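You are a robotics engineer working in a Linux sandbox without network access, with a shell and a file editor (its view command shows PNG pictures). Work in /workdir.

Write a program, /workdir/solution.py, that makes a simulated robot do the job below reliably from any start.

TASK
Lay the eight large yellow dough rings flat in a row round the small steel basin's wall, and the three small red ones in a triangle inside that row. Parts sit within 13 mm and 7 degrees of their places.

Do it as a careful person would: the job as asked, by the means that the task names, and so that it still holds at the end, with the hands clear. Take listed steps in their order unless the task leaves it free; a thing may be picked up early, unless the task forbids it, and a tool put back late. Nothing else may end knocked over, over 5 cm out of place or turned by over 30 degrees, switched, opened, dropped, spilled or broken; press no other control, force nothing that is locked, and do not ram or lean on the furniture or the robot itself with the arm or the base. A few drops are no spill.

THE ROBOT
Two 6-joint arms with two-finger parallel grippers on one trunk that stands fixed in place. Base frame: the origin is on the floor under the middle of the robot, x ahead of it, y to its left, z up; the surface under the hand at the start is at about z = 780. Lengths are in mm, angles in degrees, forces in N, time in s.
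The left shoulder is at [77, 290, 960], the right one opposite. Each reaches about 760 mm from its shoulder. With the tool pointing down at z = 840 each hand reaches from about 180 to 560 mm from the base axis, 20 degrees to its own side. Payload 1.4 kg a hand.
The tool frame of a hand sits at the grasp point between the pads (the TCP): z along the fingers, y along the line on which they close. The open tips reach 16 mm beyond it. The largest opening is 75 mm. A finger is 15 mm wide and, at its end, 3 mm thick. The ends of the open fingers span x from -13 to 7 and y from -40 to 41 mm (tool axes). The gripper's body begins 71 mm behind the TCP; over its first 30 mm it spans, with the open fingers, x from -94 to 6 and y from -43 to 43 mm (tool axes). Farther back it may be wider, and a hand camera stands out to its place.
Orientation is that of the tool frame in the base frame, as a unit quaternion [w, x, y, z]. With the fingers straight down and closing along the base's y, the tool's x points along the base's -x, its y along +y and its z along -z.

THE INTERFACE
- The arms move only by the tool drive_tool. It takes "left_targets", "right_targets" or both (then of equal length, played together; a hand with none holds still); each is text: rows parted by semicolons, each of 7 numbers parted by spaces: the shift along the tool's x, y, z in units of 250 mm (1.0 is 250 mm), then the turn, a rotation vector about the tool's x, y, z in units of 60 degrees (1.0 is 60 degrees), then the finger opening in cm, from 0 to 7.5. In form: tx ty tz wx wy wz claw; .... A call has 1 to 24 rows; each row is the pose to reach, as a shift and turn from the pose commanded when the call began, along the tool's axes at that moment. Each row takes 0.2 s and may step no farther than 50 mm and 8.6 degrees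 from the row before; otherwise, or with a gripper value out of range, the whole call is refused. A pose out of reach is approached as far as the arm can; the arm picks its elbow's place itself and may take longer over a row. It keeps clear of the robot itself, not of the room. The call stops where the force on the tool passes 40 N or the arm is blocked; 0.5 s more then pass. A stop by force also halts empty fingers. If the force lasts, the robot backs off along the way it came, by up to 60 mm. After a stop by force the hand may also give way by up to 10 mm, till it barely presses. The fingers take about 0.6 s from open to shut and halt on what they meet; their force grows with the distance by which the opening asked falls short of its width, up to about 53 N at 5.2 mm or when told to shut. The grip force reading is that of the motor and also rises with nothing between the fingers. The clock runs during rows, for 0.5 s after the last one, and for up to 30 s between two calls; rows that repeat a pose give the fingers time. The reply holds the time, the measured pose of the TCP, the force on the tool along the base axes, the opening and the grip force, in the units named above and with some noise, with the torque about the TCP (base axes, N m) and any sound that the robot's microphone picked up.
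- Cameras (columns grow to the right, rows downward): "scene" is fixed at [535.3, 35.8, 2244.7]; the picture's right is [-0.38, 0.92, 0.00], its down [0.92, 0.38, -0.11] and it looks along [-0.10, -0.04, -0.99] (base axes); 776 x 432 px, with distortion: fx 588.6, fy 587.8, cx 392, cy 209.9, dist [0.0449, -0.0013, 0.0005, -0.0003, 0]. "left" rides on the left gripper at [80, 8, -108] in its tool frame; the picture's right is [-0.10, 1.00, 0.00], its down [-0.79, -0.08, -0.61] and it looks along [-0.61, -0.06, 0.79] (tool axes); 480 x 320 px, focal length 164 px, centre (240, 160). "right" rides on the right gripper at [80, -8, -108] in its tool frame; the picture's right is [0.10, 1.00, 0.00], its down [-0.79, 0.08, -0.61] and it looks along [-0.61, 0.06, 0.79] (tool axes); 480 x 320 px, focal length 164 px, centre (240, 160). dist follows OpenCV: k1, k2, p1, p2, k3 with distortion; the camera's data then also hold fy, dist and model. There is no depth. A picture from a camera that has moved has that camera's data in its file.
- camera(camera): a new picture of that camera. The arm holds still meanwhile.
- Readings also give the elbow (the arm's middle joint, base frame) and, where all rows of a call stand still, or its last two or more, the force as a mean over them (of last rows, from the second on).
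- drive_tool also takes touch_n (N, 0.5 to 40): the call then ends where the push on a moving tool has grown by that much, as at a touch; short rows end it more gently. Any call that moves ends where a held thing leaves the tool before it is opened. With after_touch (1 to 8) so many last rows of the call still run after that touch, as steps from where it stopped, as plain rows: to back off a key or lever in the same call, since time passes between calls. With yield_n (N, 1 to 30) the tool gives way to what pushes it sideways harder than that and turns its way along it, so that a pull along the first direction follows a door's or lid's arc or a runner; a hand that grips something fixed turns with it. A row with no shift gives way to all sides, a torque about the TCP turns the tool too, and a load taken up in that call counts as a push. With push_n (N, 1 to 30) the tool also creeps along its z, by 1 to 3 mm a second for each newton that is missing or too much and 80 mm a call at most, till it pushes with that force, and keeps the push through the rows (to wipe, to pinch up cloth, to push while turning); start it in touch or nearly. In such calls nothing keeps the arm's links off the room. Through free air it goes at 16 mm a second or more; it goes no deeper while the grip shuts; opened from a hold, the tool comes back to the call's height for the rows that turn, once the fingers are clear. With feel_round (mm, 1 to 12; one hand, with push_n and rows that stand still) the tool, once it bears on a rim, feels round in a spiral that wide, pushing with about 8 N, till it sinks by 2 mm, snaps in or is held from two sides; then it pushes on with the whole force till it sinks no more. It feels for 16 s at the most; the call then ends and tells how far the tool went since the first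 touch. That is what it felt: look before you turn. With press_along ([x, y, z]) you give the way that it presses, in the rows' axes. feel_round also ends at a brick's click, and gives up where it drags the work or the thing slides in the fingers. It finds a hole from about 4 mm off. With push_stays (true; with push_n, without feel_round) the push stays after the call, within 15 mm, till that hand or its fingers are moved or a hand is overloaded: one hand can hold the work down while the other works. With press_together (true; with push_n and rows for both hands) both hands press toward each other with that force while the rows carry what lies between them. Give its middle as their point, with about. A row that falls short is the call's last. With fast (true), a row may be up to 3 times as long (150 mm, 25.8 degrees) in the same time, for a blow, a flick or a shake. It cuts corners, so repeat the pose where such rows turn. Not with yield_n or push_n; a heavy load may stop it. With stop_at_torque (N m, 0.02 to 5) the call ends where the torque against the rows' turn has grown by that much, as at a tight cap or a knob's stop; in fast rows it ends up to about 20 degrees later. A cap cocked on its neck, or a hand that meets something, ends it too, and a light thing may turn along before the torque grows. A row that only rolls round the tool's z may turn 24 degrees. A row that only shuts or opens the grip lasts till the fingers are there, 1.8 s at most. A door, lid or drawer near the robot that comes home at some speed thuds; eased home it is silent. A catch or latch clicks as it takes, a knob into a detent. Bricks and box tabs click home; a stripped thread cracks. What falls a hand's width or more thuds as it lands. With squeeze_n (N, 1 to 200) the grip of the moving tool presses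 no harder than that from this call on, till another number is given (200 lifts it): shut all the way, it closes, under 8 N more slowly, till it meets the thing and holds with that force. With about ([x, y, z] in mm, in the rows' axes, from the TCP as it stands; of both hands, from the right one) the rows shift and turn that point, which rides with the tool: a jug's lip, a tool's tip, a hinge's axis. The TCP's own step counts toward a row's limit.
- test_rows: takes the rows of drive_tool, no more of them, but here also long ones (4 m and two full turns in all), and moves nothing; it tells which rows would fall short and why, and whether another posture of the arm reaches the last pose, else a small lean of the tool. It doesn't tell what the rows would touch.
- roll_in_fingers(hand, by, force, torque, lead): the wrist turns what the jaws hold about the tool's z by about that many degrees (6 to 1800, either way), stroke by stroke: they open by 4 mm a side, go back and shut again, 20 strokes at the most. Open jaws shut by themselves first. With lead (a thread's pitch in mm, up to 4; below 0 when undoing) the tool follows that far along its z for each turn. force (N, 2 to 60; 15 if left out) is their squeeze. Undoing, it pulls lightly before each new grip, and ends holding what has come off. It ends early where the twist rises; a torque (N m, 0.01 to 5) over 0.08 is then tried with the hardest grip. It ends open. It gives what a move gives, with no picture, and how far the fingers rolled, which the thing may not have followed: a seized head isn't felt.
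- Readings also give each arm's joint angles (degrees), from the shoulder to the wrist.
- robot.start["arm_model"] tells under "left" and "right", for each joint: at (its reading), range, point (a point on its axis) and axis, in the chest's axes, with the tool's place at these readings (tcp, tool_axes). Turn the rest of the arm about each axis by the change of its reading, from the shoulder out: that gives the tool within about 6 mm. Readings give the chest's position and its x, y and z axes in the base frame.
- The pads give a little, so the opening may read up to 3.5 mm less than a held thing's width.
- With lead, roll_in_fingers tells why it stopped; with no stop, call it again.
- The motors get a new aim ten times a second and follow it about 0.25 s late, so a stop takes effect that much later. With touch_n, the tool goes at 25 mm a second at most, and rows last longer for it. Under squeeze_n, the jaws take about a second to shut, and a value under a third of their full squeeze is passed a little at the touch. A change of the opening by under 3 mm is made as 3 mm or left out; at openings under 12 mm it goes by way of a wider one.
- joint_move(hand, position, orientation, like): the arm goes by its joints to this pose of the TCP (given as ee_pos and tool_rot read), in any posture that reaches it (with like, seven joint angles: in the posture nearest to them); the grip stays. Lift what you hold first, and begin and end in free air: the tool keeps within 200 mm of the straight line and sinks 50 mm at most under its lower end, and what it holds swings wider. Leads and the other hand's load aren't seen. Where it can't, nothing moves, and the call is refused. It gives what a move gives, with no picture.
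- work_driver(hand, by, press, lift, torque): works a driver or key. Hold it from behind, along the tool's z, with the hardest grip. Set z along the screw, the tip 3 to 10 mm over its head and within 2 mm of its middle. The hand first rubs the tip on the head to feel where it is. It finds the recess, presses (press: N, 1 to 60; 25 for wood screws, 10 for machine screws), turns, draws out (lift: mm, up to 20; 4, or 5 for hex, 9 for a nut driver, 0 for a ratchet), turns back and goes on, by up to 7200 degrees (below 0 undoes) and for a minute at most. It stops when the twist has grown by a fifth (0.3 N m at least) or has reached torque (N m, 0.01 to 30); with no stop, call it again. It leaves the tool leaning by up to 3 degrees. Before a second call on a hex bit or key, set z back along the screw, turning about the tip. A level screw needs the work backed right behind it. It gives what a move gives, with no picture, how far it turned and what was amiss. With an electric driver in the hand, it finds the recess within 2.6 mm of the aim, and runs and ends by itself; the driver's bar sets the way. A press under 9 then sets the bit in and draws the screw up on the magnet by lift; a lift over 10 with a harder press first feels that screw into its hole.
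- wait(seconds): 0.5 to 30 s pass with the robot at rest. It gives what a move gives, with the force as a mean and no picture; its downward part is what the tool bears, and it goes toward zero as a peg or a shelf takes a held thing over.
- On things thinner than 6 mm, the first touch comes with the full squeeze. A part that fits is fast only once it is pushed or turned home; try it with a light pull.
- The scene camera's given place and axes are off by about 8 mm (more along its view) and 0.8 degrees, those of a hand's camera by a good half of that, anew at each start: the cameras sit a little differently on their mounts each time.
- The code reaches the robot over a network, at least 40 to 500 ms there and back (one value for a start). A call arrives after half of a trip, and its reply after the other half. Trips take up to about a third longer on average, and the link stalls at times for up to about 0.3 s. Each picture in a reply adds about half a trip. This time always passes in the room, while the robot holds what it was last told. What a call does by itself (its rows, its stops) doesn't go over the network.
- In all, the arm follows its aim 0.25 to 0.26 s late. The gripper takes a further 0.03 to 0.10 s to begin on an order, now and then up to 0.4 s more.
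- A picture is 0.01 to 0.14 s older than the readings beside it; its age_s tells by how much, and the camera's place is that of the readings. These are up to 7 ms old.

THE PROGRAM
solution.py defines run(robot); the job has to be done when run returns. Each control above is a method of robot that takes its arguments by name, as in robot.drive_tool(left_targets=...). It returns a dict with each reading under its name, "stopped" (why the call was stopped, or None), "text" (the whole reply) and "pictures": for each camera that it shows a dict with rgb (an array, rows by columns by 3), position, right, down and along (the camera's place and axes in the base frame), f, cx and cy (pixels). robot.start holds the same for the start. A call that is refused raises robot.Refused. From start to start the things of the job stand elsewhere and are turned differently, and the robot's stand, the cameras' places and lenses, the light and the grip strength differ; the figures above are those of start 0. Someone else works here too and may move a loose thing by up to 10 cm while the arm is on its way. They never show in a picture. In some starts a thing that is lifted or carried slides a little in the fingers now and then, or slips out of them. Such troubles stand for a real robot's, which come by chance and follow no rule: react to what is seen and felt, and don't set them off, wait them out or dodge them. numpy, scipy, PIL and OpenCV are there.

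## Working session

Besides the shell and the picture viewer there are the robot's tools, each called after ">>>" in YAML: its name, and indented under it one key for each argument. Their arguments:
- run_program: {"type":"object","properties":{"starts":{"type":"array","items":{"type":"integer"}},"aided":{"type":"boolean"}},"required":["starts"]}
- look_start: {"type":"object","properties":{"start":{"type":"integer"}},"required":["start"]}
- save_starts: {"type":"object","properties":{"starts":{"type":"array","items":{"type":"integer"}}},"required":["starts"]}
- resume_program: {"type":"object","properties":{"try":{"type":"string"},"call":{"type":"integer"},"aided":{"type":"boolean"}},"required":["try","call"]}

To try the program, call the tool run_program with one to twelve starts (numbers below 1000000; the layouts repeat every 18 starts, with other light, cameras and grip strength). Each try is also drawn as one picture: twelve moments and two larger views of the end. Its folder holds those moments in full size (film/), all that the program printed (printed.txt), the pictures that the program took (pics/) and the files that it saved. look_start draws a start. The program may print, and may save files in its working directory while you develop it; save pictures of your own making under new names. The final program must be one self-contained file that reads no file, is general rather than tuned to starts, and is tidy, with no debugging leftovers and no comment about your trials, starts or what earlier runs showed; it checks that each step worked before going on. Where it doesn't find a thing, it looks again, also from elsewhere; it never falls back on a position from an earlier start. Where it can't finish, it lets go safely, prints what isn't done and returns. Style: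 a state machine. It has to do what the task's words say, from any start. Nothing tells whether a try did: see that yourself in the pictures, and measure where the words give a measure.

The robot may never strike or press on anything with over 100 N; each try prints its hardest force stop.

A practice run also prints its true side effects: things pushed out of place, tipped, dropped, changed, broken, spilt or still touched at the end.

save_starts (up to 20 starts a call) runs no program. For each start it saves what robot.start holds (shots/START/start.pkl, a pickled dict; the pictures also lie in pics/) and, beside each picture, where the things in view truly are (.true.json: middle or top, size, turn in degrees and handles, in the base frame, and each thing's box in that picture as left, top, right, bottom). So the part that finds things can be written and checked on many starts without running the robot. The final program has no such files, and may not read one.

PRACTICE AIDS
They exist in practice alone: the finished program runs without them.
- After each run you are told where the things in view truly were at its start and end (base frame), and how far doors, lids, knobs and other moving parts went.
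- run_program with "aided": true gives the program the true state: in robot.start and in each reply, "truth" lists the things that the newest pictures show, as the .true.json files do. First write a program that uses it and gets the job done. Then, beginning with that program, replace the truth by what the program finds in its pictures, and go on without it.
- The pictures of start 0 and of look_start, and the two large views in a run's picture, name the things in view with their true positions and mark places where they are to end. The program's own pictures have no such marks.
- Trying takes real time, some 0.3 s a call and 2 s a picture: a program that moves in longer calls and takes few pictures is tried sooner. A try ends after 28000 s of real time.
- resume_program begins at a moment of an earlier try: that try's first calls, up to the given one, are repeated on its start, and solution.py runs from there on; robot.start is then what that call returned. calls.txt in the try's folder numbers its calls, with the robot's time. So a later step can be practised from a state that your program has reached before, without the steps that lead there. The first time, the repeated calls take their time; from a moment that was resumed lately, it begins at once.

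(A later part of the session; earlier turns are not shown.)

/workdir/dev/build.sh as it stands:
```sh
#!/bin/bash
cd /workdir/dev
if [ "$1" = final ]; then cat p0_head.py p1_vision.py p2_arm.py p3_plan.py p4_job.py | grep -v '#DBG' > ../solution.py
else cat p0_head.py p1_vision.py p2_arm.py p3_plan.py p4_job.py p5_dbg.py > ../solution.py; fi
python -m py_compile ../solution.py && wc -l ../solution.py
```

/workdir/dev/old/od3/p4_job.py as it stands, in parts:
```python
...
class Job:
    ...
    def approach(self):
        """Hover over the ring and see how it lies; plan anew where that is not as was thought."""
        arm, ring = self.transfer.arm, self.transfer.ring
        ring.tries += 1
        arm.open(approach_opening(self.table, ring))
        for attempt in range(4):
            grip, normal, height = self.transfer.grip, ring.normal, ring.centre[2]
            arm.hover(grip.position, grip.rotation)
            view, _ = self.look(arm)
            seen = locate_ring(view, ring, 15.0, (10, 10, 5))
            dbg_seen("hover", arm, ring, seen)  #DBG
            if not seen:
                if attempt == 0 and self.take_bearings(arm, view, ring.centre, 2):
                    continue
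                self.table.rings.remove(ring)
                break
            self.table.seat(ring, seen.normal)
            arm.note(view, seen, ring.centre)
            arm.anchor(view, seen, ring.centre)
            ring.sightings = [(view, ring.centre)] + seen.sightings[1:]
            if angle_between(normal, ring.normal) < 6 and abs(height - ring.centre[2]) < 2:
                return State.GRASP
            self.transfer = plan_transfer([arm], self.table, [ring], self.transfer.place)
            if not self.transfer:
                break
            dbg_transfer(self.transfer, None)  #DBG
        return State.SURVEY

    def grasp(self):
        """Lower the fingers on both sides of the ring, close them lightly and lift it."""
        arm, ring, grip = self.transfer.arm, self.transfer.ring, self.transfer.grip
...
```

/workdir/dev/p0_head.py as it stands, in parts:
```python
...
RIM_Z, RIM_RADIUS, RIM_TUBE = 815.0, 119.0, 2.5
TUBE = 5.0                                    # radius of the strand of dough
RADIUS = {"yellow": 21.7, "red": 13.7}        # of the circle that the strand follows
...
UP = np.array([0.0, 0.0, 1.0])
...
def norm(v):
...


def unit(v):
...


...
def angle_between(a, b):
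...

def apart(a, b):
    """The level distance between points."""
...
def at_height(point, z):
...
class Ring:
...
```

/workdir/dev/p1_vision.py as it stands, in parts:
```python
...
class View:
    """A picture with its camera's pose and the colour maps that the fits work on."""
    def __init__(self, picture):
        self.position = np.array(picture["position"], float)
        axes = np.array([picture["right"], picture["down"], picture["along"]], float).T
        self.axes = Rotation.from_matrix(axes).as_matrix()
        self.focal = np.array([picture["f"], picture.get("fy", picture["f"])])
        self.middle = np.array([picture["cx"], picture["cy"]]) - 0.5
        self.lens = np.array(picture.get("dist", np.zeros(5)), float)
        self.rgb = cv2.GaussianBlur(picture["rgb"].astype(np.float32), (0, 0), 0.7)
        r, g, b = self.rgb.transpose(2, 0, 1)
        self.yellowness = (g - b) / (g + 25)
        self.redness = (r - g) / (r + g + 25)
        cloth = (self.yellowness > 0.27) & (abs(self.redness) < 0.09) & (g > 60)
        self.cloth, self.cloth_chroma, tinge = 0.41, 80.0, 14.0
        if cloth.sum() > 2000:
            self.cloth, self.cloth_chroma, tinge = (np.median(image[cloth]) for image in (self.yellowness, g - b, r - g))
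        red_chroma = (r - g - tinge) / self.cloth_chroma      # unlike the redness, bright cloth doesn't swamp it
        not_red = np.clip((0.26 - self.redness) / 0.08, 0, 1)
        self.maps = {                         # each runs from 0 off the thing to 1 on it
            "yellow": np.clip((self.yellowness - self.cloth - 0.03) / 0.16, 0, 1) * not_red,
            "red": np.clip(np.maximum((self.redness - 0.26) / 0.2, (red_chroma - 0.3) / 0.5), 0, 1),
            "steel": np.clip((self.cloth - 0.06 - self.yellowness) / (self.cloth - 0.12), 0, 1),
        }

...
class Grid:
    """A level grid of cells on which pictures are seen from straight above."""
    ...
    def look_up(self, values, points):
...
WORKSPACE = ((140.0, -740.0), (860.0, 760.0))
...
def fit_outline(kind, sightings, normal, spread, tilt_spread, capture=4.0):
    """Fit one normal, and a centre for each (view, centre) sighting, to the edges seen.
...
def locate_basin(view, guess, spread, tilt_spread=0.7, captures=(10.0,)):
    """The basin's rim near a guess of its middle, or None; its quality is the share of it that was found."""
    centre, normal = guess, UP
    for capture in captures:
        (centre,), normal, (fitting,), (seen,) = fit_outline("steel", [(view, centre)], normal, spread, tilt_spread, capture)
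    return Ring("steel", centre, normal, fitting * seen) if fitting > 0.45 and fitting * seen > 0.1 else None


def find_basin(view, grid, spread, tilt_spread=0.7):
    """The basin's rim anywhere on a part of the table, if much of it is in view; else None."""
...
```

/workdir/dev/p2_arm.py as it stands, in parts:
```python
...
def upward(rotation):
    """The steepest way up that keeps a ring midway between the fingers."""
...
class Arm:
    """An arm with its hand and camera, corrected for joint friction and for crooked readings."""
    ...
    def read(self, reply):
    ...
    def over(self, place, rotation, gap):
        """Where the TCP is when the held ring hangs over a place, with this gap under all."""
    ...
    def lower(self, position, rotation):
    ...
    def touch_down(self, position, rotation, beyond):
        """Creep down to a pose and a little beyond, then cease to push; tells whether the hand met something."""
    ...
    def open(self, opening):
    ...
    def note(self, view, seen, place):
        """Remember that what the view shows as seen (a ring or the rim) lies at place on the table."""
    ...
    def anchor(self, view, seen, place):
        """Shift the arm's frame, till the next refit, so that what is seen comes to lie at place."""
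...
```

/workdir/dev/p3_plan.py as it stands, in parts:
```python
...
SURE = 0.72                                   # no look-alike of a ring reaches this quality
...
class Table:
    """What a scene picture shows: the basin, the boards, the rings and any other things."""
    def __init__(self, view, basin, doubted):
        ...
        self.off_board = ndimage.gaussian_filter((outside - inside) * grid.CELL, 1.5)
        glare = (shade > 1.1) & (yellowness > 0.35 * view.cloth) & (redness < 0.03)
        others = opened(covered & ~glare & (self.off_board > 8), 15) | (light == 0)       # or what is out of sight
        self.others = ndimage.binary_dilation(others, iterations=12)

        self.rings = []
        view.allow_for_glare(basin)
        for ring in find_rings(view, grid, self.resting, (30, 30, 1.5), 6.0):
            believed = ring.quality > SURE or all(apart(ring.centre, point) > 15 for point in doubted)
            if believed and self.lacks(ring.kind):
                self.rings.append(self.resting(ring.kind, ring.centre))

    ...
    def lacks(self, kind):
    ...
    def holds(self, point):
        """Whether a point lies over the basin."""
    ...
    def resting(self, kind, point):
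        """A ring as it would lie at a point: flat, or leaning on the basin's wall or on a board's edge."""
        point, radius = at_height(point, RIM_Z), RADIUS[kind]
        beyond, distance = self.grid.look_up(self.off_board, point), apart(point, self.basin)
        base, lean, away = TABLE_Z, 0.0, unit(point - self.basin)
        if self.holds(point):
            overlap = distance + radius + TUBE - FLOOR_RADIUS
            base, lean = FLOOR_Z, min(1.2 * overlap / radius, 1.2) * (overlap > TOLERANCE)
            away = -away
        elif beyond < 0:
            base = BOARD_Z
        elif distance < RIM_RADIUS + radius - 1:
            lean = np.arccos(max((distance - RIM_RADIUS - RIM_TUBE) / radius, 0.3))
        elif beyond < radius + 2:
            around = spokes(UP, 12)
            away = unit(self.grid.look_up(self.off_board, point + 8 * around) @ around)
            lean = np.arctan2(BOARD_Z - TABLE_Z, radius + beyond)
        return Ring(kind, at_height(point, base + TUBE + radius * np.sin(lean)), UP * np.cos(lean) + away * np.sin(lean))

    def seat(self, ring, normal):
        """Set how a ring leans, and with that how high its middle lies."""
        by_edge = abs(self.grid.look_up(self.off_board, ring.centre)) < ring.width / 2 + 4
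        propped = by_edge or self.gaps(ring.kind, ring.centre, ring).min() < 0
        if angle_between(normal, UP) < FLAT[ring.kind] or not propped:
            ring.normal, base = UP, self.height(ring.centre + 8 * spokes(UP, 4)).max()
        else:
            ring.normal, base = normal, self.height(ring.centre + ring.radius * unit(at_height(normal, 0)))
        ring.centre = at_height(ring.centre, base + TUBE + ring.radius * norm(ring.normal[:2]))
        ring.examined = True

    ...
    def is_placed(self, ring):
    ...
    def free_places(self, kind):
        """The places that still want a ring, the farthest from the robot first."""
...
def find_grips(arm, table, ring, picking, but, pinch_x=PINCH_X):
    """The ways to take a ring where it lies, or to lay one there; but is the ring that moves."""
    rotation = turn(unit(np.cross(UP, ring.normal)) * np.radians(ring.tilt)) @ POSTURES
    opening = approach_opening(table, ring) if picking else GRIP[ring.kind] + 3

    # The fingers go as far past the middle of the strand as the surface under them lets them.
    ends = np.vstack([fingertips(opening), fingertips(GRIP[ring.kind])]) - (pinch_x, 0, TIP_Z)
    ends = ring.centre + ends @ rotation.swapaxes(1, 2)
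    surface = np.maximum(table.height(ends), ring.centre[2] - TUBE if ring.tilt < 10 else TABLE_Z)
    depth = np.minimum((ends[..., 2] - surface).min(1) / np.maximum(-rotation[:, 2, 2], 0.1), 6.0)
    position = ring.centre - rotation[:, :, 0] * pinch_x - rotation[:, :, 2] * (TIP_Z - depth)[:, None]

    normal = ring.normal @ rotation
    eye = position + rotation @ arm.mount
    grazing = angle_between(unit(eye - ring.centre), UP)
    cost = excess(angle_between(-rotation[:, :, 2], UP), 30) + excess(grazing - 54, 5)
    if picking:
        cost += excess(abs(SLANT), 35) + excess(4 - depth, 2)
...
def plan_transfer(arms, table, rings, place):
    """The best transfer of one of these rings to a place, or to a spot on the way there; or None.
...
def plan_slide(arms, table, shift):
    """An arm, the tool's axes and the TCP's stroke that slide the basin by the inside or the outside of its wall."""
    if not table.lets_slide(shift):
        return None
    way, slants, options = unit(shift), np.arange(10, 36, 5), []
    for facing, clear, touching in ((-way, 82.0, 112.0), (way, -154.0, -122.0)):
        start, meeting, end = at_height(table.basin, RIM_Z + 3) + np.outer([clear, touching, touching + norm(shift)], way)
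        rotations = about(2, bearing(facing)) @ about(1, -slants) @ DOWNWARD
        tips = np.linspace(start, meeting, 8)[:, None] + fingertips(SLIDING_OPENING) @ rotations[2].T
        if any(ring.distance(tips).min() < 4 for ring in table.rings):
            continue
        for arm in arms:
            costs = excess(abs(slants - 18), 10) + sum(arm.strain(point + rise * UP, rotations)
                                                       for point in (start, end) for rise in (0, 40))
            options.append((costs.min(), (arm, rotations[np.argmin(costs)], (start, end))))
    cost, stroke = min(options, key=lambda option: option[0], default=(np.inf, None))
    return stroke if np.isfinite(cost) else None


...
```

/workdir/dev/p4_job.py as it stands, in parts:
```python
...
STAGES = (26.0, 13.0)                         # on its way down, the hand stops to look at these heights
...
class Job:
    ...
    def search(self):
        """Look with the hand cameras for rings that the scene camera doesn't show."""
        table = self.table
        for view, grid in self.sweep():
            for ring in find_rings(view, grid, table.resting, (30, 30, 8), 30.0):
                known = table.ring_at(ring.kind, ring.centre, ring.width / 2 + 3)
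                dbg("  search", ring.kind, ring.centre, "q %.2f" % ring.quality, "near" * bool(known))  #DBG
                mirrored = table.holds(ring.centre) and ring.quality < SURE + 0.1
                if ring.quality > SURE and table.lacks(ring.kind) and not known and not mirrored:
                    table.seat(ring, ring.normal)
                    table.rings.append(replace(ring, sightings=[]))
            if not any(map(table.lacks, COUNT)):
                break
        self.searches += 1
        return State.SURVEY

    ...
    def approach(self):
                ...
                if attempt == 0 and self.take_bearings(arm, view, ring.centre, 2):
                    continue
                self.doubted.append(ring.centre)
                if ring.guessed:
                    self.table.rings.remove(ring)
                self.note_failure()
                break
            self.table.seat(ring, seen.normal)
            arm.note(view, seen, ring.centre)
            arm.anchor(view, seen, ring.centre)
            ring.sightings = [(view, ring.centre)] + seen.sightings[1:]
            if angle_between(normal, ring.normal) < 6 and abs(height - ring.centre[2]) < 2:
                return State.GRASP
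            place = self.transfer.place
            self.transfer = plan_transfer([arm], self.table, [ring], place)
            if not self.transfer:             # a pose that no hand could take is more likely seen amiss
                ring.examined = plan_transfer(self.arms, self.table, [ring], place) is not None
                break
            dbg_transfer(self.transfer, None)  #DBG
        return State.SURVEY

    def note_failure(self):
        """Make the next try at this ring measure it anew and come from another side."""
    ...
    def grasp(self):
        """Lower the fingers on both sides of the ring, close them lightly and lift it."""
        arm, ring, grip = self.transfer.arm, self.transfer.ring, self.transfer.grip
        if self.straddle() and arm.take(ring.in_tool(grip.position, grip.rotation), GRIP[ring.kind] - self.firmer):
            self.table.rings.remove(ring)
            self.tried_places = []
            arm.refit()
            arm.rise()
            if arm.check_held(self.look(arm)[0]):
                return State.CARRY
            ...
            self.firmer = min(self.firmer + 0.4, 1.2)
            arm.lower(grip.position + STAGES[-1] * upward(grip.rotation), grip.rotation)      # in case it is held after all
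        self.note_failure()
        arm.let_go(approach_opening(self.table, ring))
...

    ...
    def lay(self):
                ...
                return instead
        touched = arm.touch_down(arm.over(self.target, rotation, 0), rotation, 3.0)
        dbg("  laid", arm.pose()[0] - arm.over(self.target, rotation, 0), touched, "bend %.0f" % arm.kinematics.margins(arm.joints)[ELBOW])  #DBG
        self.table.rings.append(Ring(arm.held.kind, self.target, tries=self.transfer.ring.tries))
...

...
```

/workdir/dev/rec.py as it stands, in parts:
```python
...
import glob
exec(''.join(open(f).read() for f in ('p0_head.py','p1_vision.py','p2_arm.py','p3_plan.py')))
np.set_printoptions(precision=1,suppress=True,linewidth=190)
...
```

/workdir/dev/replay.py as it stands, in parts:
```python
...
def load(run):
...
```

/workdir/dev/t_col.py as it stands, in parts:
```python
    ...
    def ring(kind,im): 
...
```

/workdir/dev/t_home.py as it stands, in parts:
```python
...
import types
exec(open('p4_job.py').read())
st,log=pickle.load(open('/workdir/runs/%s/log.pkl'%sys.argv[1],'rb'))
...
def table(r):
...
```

```bash
cd /workdir/dev && mkdir -p old/od8 && cp p?_*.py old/od8/ && python - <<'E'
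def sub(f,a,b):
    s=open(f).read(); assert s.count(a)==1,(f,a,s.count(a)); open(f,'w').write(s.replace(a,b))
sub('p1_vision.py',"        not_red = np.clip((0.26 - self.redness) / 0.08, 0, 1)\n",
 "        neither_red_nor_green = np.interp(self.redness, [-0.12, -0.07, 0.18, 0.26], [0, 1, 1, 0])\n")
sub('p1_vision.py',"0, 1) * not_red,","0, 1) * neither_red_nor_green,")
sub('p3_plan.py',"""            believed = ring.quality > SURE or all(apart(ring.centre, point) > 15 for point in doubted)
            if believed and self.lacks(ring.kind):
""","""            suspect = grid.look_up(self.others, ring.centre) or any(apart(ring.centre, p) < 15 for p in doubted)
            if self.lacks(ring.kind) and (ring.quality > SURE or not suspect):
""")
sub('p3_plan.py','''        """A ring as it would lie at a point: flat, or leaning on the basin's wall or on a board's edge."""''',
 '''        """A ring as it would lie at a point: flat, on another, or leaning on the basin's wall or a board's edge."""''')
sub('p3_plan.py',"""        return Ring(kind, at_height(point, base + TUBE + radius * np.sin(lean)), UP * np.cos(lean) + away * np.sin(lean))
""","""        height = base + TUBE + max(radius * np.sin(lean), self.raised(kind, point))
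        return Ring(kind, at_height(point, height), UP * np.cos(lean) + away * np.sin(lean))

    def raised(self, kind, point):
        \"\"\"By how much a ring at a point is raised by a larger one under its middle.\"\"\"
        return 2 * TUBE * any(ring.radius > max(RADIUS[kind], apart(ring.centre, point)) for ring in self.rings)
""")
sub('p3_plan.py',"""        ring.centre = at_height(ring.centre, base + TUBE + ring.radius * norm(ring.normal[:2]))
""","""        lift = max(ring.radius * norm(ring.normal[:2]), self.raised(ring.kind, ring.centre))
        ring.centre = at_height(ring.centre, base + TUBE + lift)
""")
sub('p3_plan.py',"np.maximum(-rotation[:, 2, 2], 0.1), 6.0)","np.maximum(-rotation[:, 2, 2], 0.1), 7.5)")
sub('p4_job.py',"""                mirrored = table.holds(ring.centre) and ring.quality < SURE + 0.1
                if ring.quality > SURE and table.lacks(ring.kind) and not known and not mirrored:
""","""                sure = ring.quality > SURE + 0.1 * table.holds(ring.centre)       # the steel mirrors rings
                from_above = angle_between(unit(view.position - ring.centre), UP) < 50
                if sure and from_above and table.lacks(ring.kind) and not known:
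""")
sub('p4_job.py',"""            arm.note(view, seen, ring.centre)
            arm.anchor(view, seen, ring.centre)
            ring.sightings""","""            if ring.tilt < 45:
                arm.note(view, seen, ring.centre)
            arm.anchor(view, seen, ring.centre)
            ring.sightings""")
sub('p4_job.py',"""            place = self.transfer.place
            self.transfer = plan_transfer([arm], self.table, [ring], place)
            if not self.transfer:             # a pose that no hand could take is more likely seen amiss
                ring.examined = plan_transfer(self.arms, self.table, [ring], place) is not None
                break
""","""            transfer = plan_transfer([arm], self.table, [ring], self.transfer.place)
            if not transfer:
                if not plan_transfer(self.arms, self.table, [ring], self.transfer.place):
                    self.note_failure()
                    ring.examined = False     # a pose that no hand could take is more likely seen amiss
                break
            self.transfer = transfer
""")
E
cat > t_stack.py <<'E'
from rec import *
exec(open('p4_job.py').read())
run=sys.argv[1]; st,log=pickle.load(open('/workdir/runs/%s/log.pkl'%run,'rb'))
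pic=[r for n,k,r in log if n=='camera' and k['camera']=='scene'][-1]['pictures']['scene']
class R: start=st
arms=[]; arms+=[Arm(R,s,arms) for s in ('left','right')]
v=View(pic); rim=find_basin(v,Grid(*WORKSPACE),(30,30,1.5)); t=Table(v,at_height(rim.centre,RIM_Z),[])
for r in t.rings: print(r.kind,r.centre,round(r.tilt),t.is_placed(r))
for r in t.rings:
    if not t.is_placed(r):
        tr=plan_transfer(arms,t,[r],t.free_places(r.kind)[0]); print(tr and (tr.arm.side,tr.cost,tr.place,tr.grip.position,tr.grip.rotation[:,1]))
E
export OMP_NUM_THREADS=1; python t_stack.py 049_start723
```

```text
yellow [ 531.6 -161.   789. ] 0 True
yellow [ 508.4 -106.   789. ] 0 True
yellow [458.  -83.3 789. ] 0 True
yellow [ 508.8 -213.2  789. ] 0 True
yellow [ 380.5 -160.8  789. ] 0 True
yellow [ 400.9 -105.9  789. ] 0 True
yellow [ 456.9 -236.8  789. ] 0 True
yellow [ 403.6 -216.4  789. ] 0 True
red [ 444.5 -183.6  789. ] 0 True
red [ 480.4 -159.3  789. ] 0 True
red [ 417.3 -225.6  799. ] 0 False
('right', np.float64(2.709846354264939), array([ 443.2, -137.6,  789. ]), array([ 413.5, -227.3,  810.7]), array([-0.4,  0.9,  0. ]))
```

```bash
cd /workdir/dev && python - <<'E'
def sub(f,a,b):
    s=open(f).read(); assert s.count(a)==1,(f,a,s.count(a)); open(f,'w').write(s.replace(a,b))
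sub('p4_job.py',"        touched = arm.touch_down(arm.over(self.target, rotation, 0), rotation, 3.0)\n","        arm.touch_down(arm.over(self.target, rotation, 0), rotation, 3.0)\n")
sub('p4_job.py',"arm.over(self.target, rotation, 0), touched, \"bend","arm.over(self.target, rotation, 0), \"bend")
E
./build.sh final; python -m pyflakes ../solution.py 2>&1 | head; grep -n "dbg\|DBG\|truth\|open(\"\|pickle" ../solution.py; awk 'length>120{print FILENAME": "FNR": "length}' ../solution.py
python - <<'E'
import ast,re
src=open('/workdir/solution.py').read(); t=ast.parse(src)
names=[n.id for n in ast.walk(t) if isinstance(n,ast.Name) and isinstance(n.ctx,ast.Load)]+[n.attr for n in ast.walk(t) if isinstance(n,ast.Attribute) and isinstance(n.ctx,ast.Load)]
from collections import Counter
C=Counter(names)
for n in ast.walk(t):
    if isinstance(n,(ast.FunctionDef,ast.ClassDef)) and not C[n.name]: print('unused def',n.name)
    if isinstance(n,ast.Name) and isinstance(n.ctx,ast.Store) and not C[n.id]: print('unused name',n.id,n.lineno)
    if isinstance(n,ast.Attribute) and isinstance(n.ctx,ast.Store) and not C[n.attr]: print('unused attr',n.attr,n.lineno)
    if isinstance(n,ast.alias) and not C[n.asname or n.name]: print('unused import',n.name)
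for f in ast.walk(t):
    if isinstance(f,ast.FunctionDef):
        st={n.id for n in ast.walk(f) if isinstance(n,ast.Name) and isinstance(n.ctx,ast.Store)}|{a.arg for a in f.args.args}
        ld={n.id for n in ast.walk(f) if isinstance(n,ast.Name) and isinstance(n.ctx,ast.Load)}
        if st-ld-{'_','self'}: print(f.name,st-ld-{'_'})
E
```

```text
1818 ../solution.py
python3.13: No module named pyflakes
../solution.py: 208: 121
../solution.py: 458: 125
../solution.py: 1334: 122
../solution.py: 1658: 124
unused def __init__
unused def __init__
unused def __init__
unused def __init__
unused def __init__
unused def __getitem__
unused def __init__
unused def survey
unused def calibrate
unused def decide
unused def slide
unused def approach
unused def grasp
unused def carry
unused def lay
unused def inspect
unused def recover
unused def finish
unused name _ 1175
unused name _ 467
unused name _ 480
unused name _ 745
unused name _ 782
unused name _ 837
unused name _ 1424
unused name _ 399
unused name _ 399
unused name _ 434
unused name _ 591
unused name _ 353
unused name _ 591
unused name _ 1613
unused name _ 1671
unused name _ 354
unused name _ 408
unused name _ 423
unused name _ 1440
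```

```bash
cd /workdir/dev && python - <<'E'
def sub(f,a,b):
    s=open(f).read(); assert s.count(a)==1,(f,a,s.count(a)); open(f,'w').write(s.replace(a,b))
sub('p1_vision.py',"""            self.cloth, self.cloth_chroma, tinge = (np.median(image[cloth]) for image in (self.yellowness, g - b, r - g))
""","""            images = (self.yellowness, g - b, r - g)
            self.cloth, self.cloth_chroma, tinge = (np.median(image[cloth]) for image in images)
""")
sub('p1_vision.py',"""        (centre,), normal, (fitting,), (seen,) = fit_outline("steel", [(view, centre)], normal, spread, tilt_spread, capture)
""","""        fit = fit_outline("steel", [(view, centre)], normal, spread, tilt_spread, capture)
        (centre,), normal, (fitting,), (seen,) = fit
""")
sub('p3_plan.py',"""        start, meeting, end = at_height(table.basin, RIM_Z + 3) + np.outer([clear, touching, touching + norm(shift)], way)
""","""        stations = [clear, touching, touching + norm(shift)]
        start, meeting, end = at_height(table.basin, RIM_Z + 3) + np.outer(stations, way)
""")
sub('p4_job.py',"""            arm.lower(grip.position + STAGES[-1] * upward(grip.rotation), grip.rotation)      # in case it is held after all
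""","""            low = grip.position + STAGES[-1] * upward(grip.rotation)
            arm.lower(low, grip.rotation)     # in case it is held after all
""")
E
./build.sh final; awk 'length>120{print FILENAME": "FNR": "length}' ../solution.py; export OMP_NUM_THREADS=1; python t_stack.py 049_start723 | tail -1; cp ../solution.py final_a.py
```

```text
1822 ../solution.py
('right', np.float64(2.709846354264939), array([ 443.2, -137.6,  789. ]), array([ 413.5, -227.3,  810.7]), array([-0.4,  0.9,  0. ]))
```

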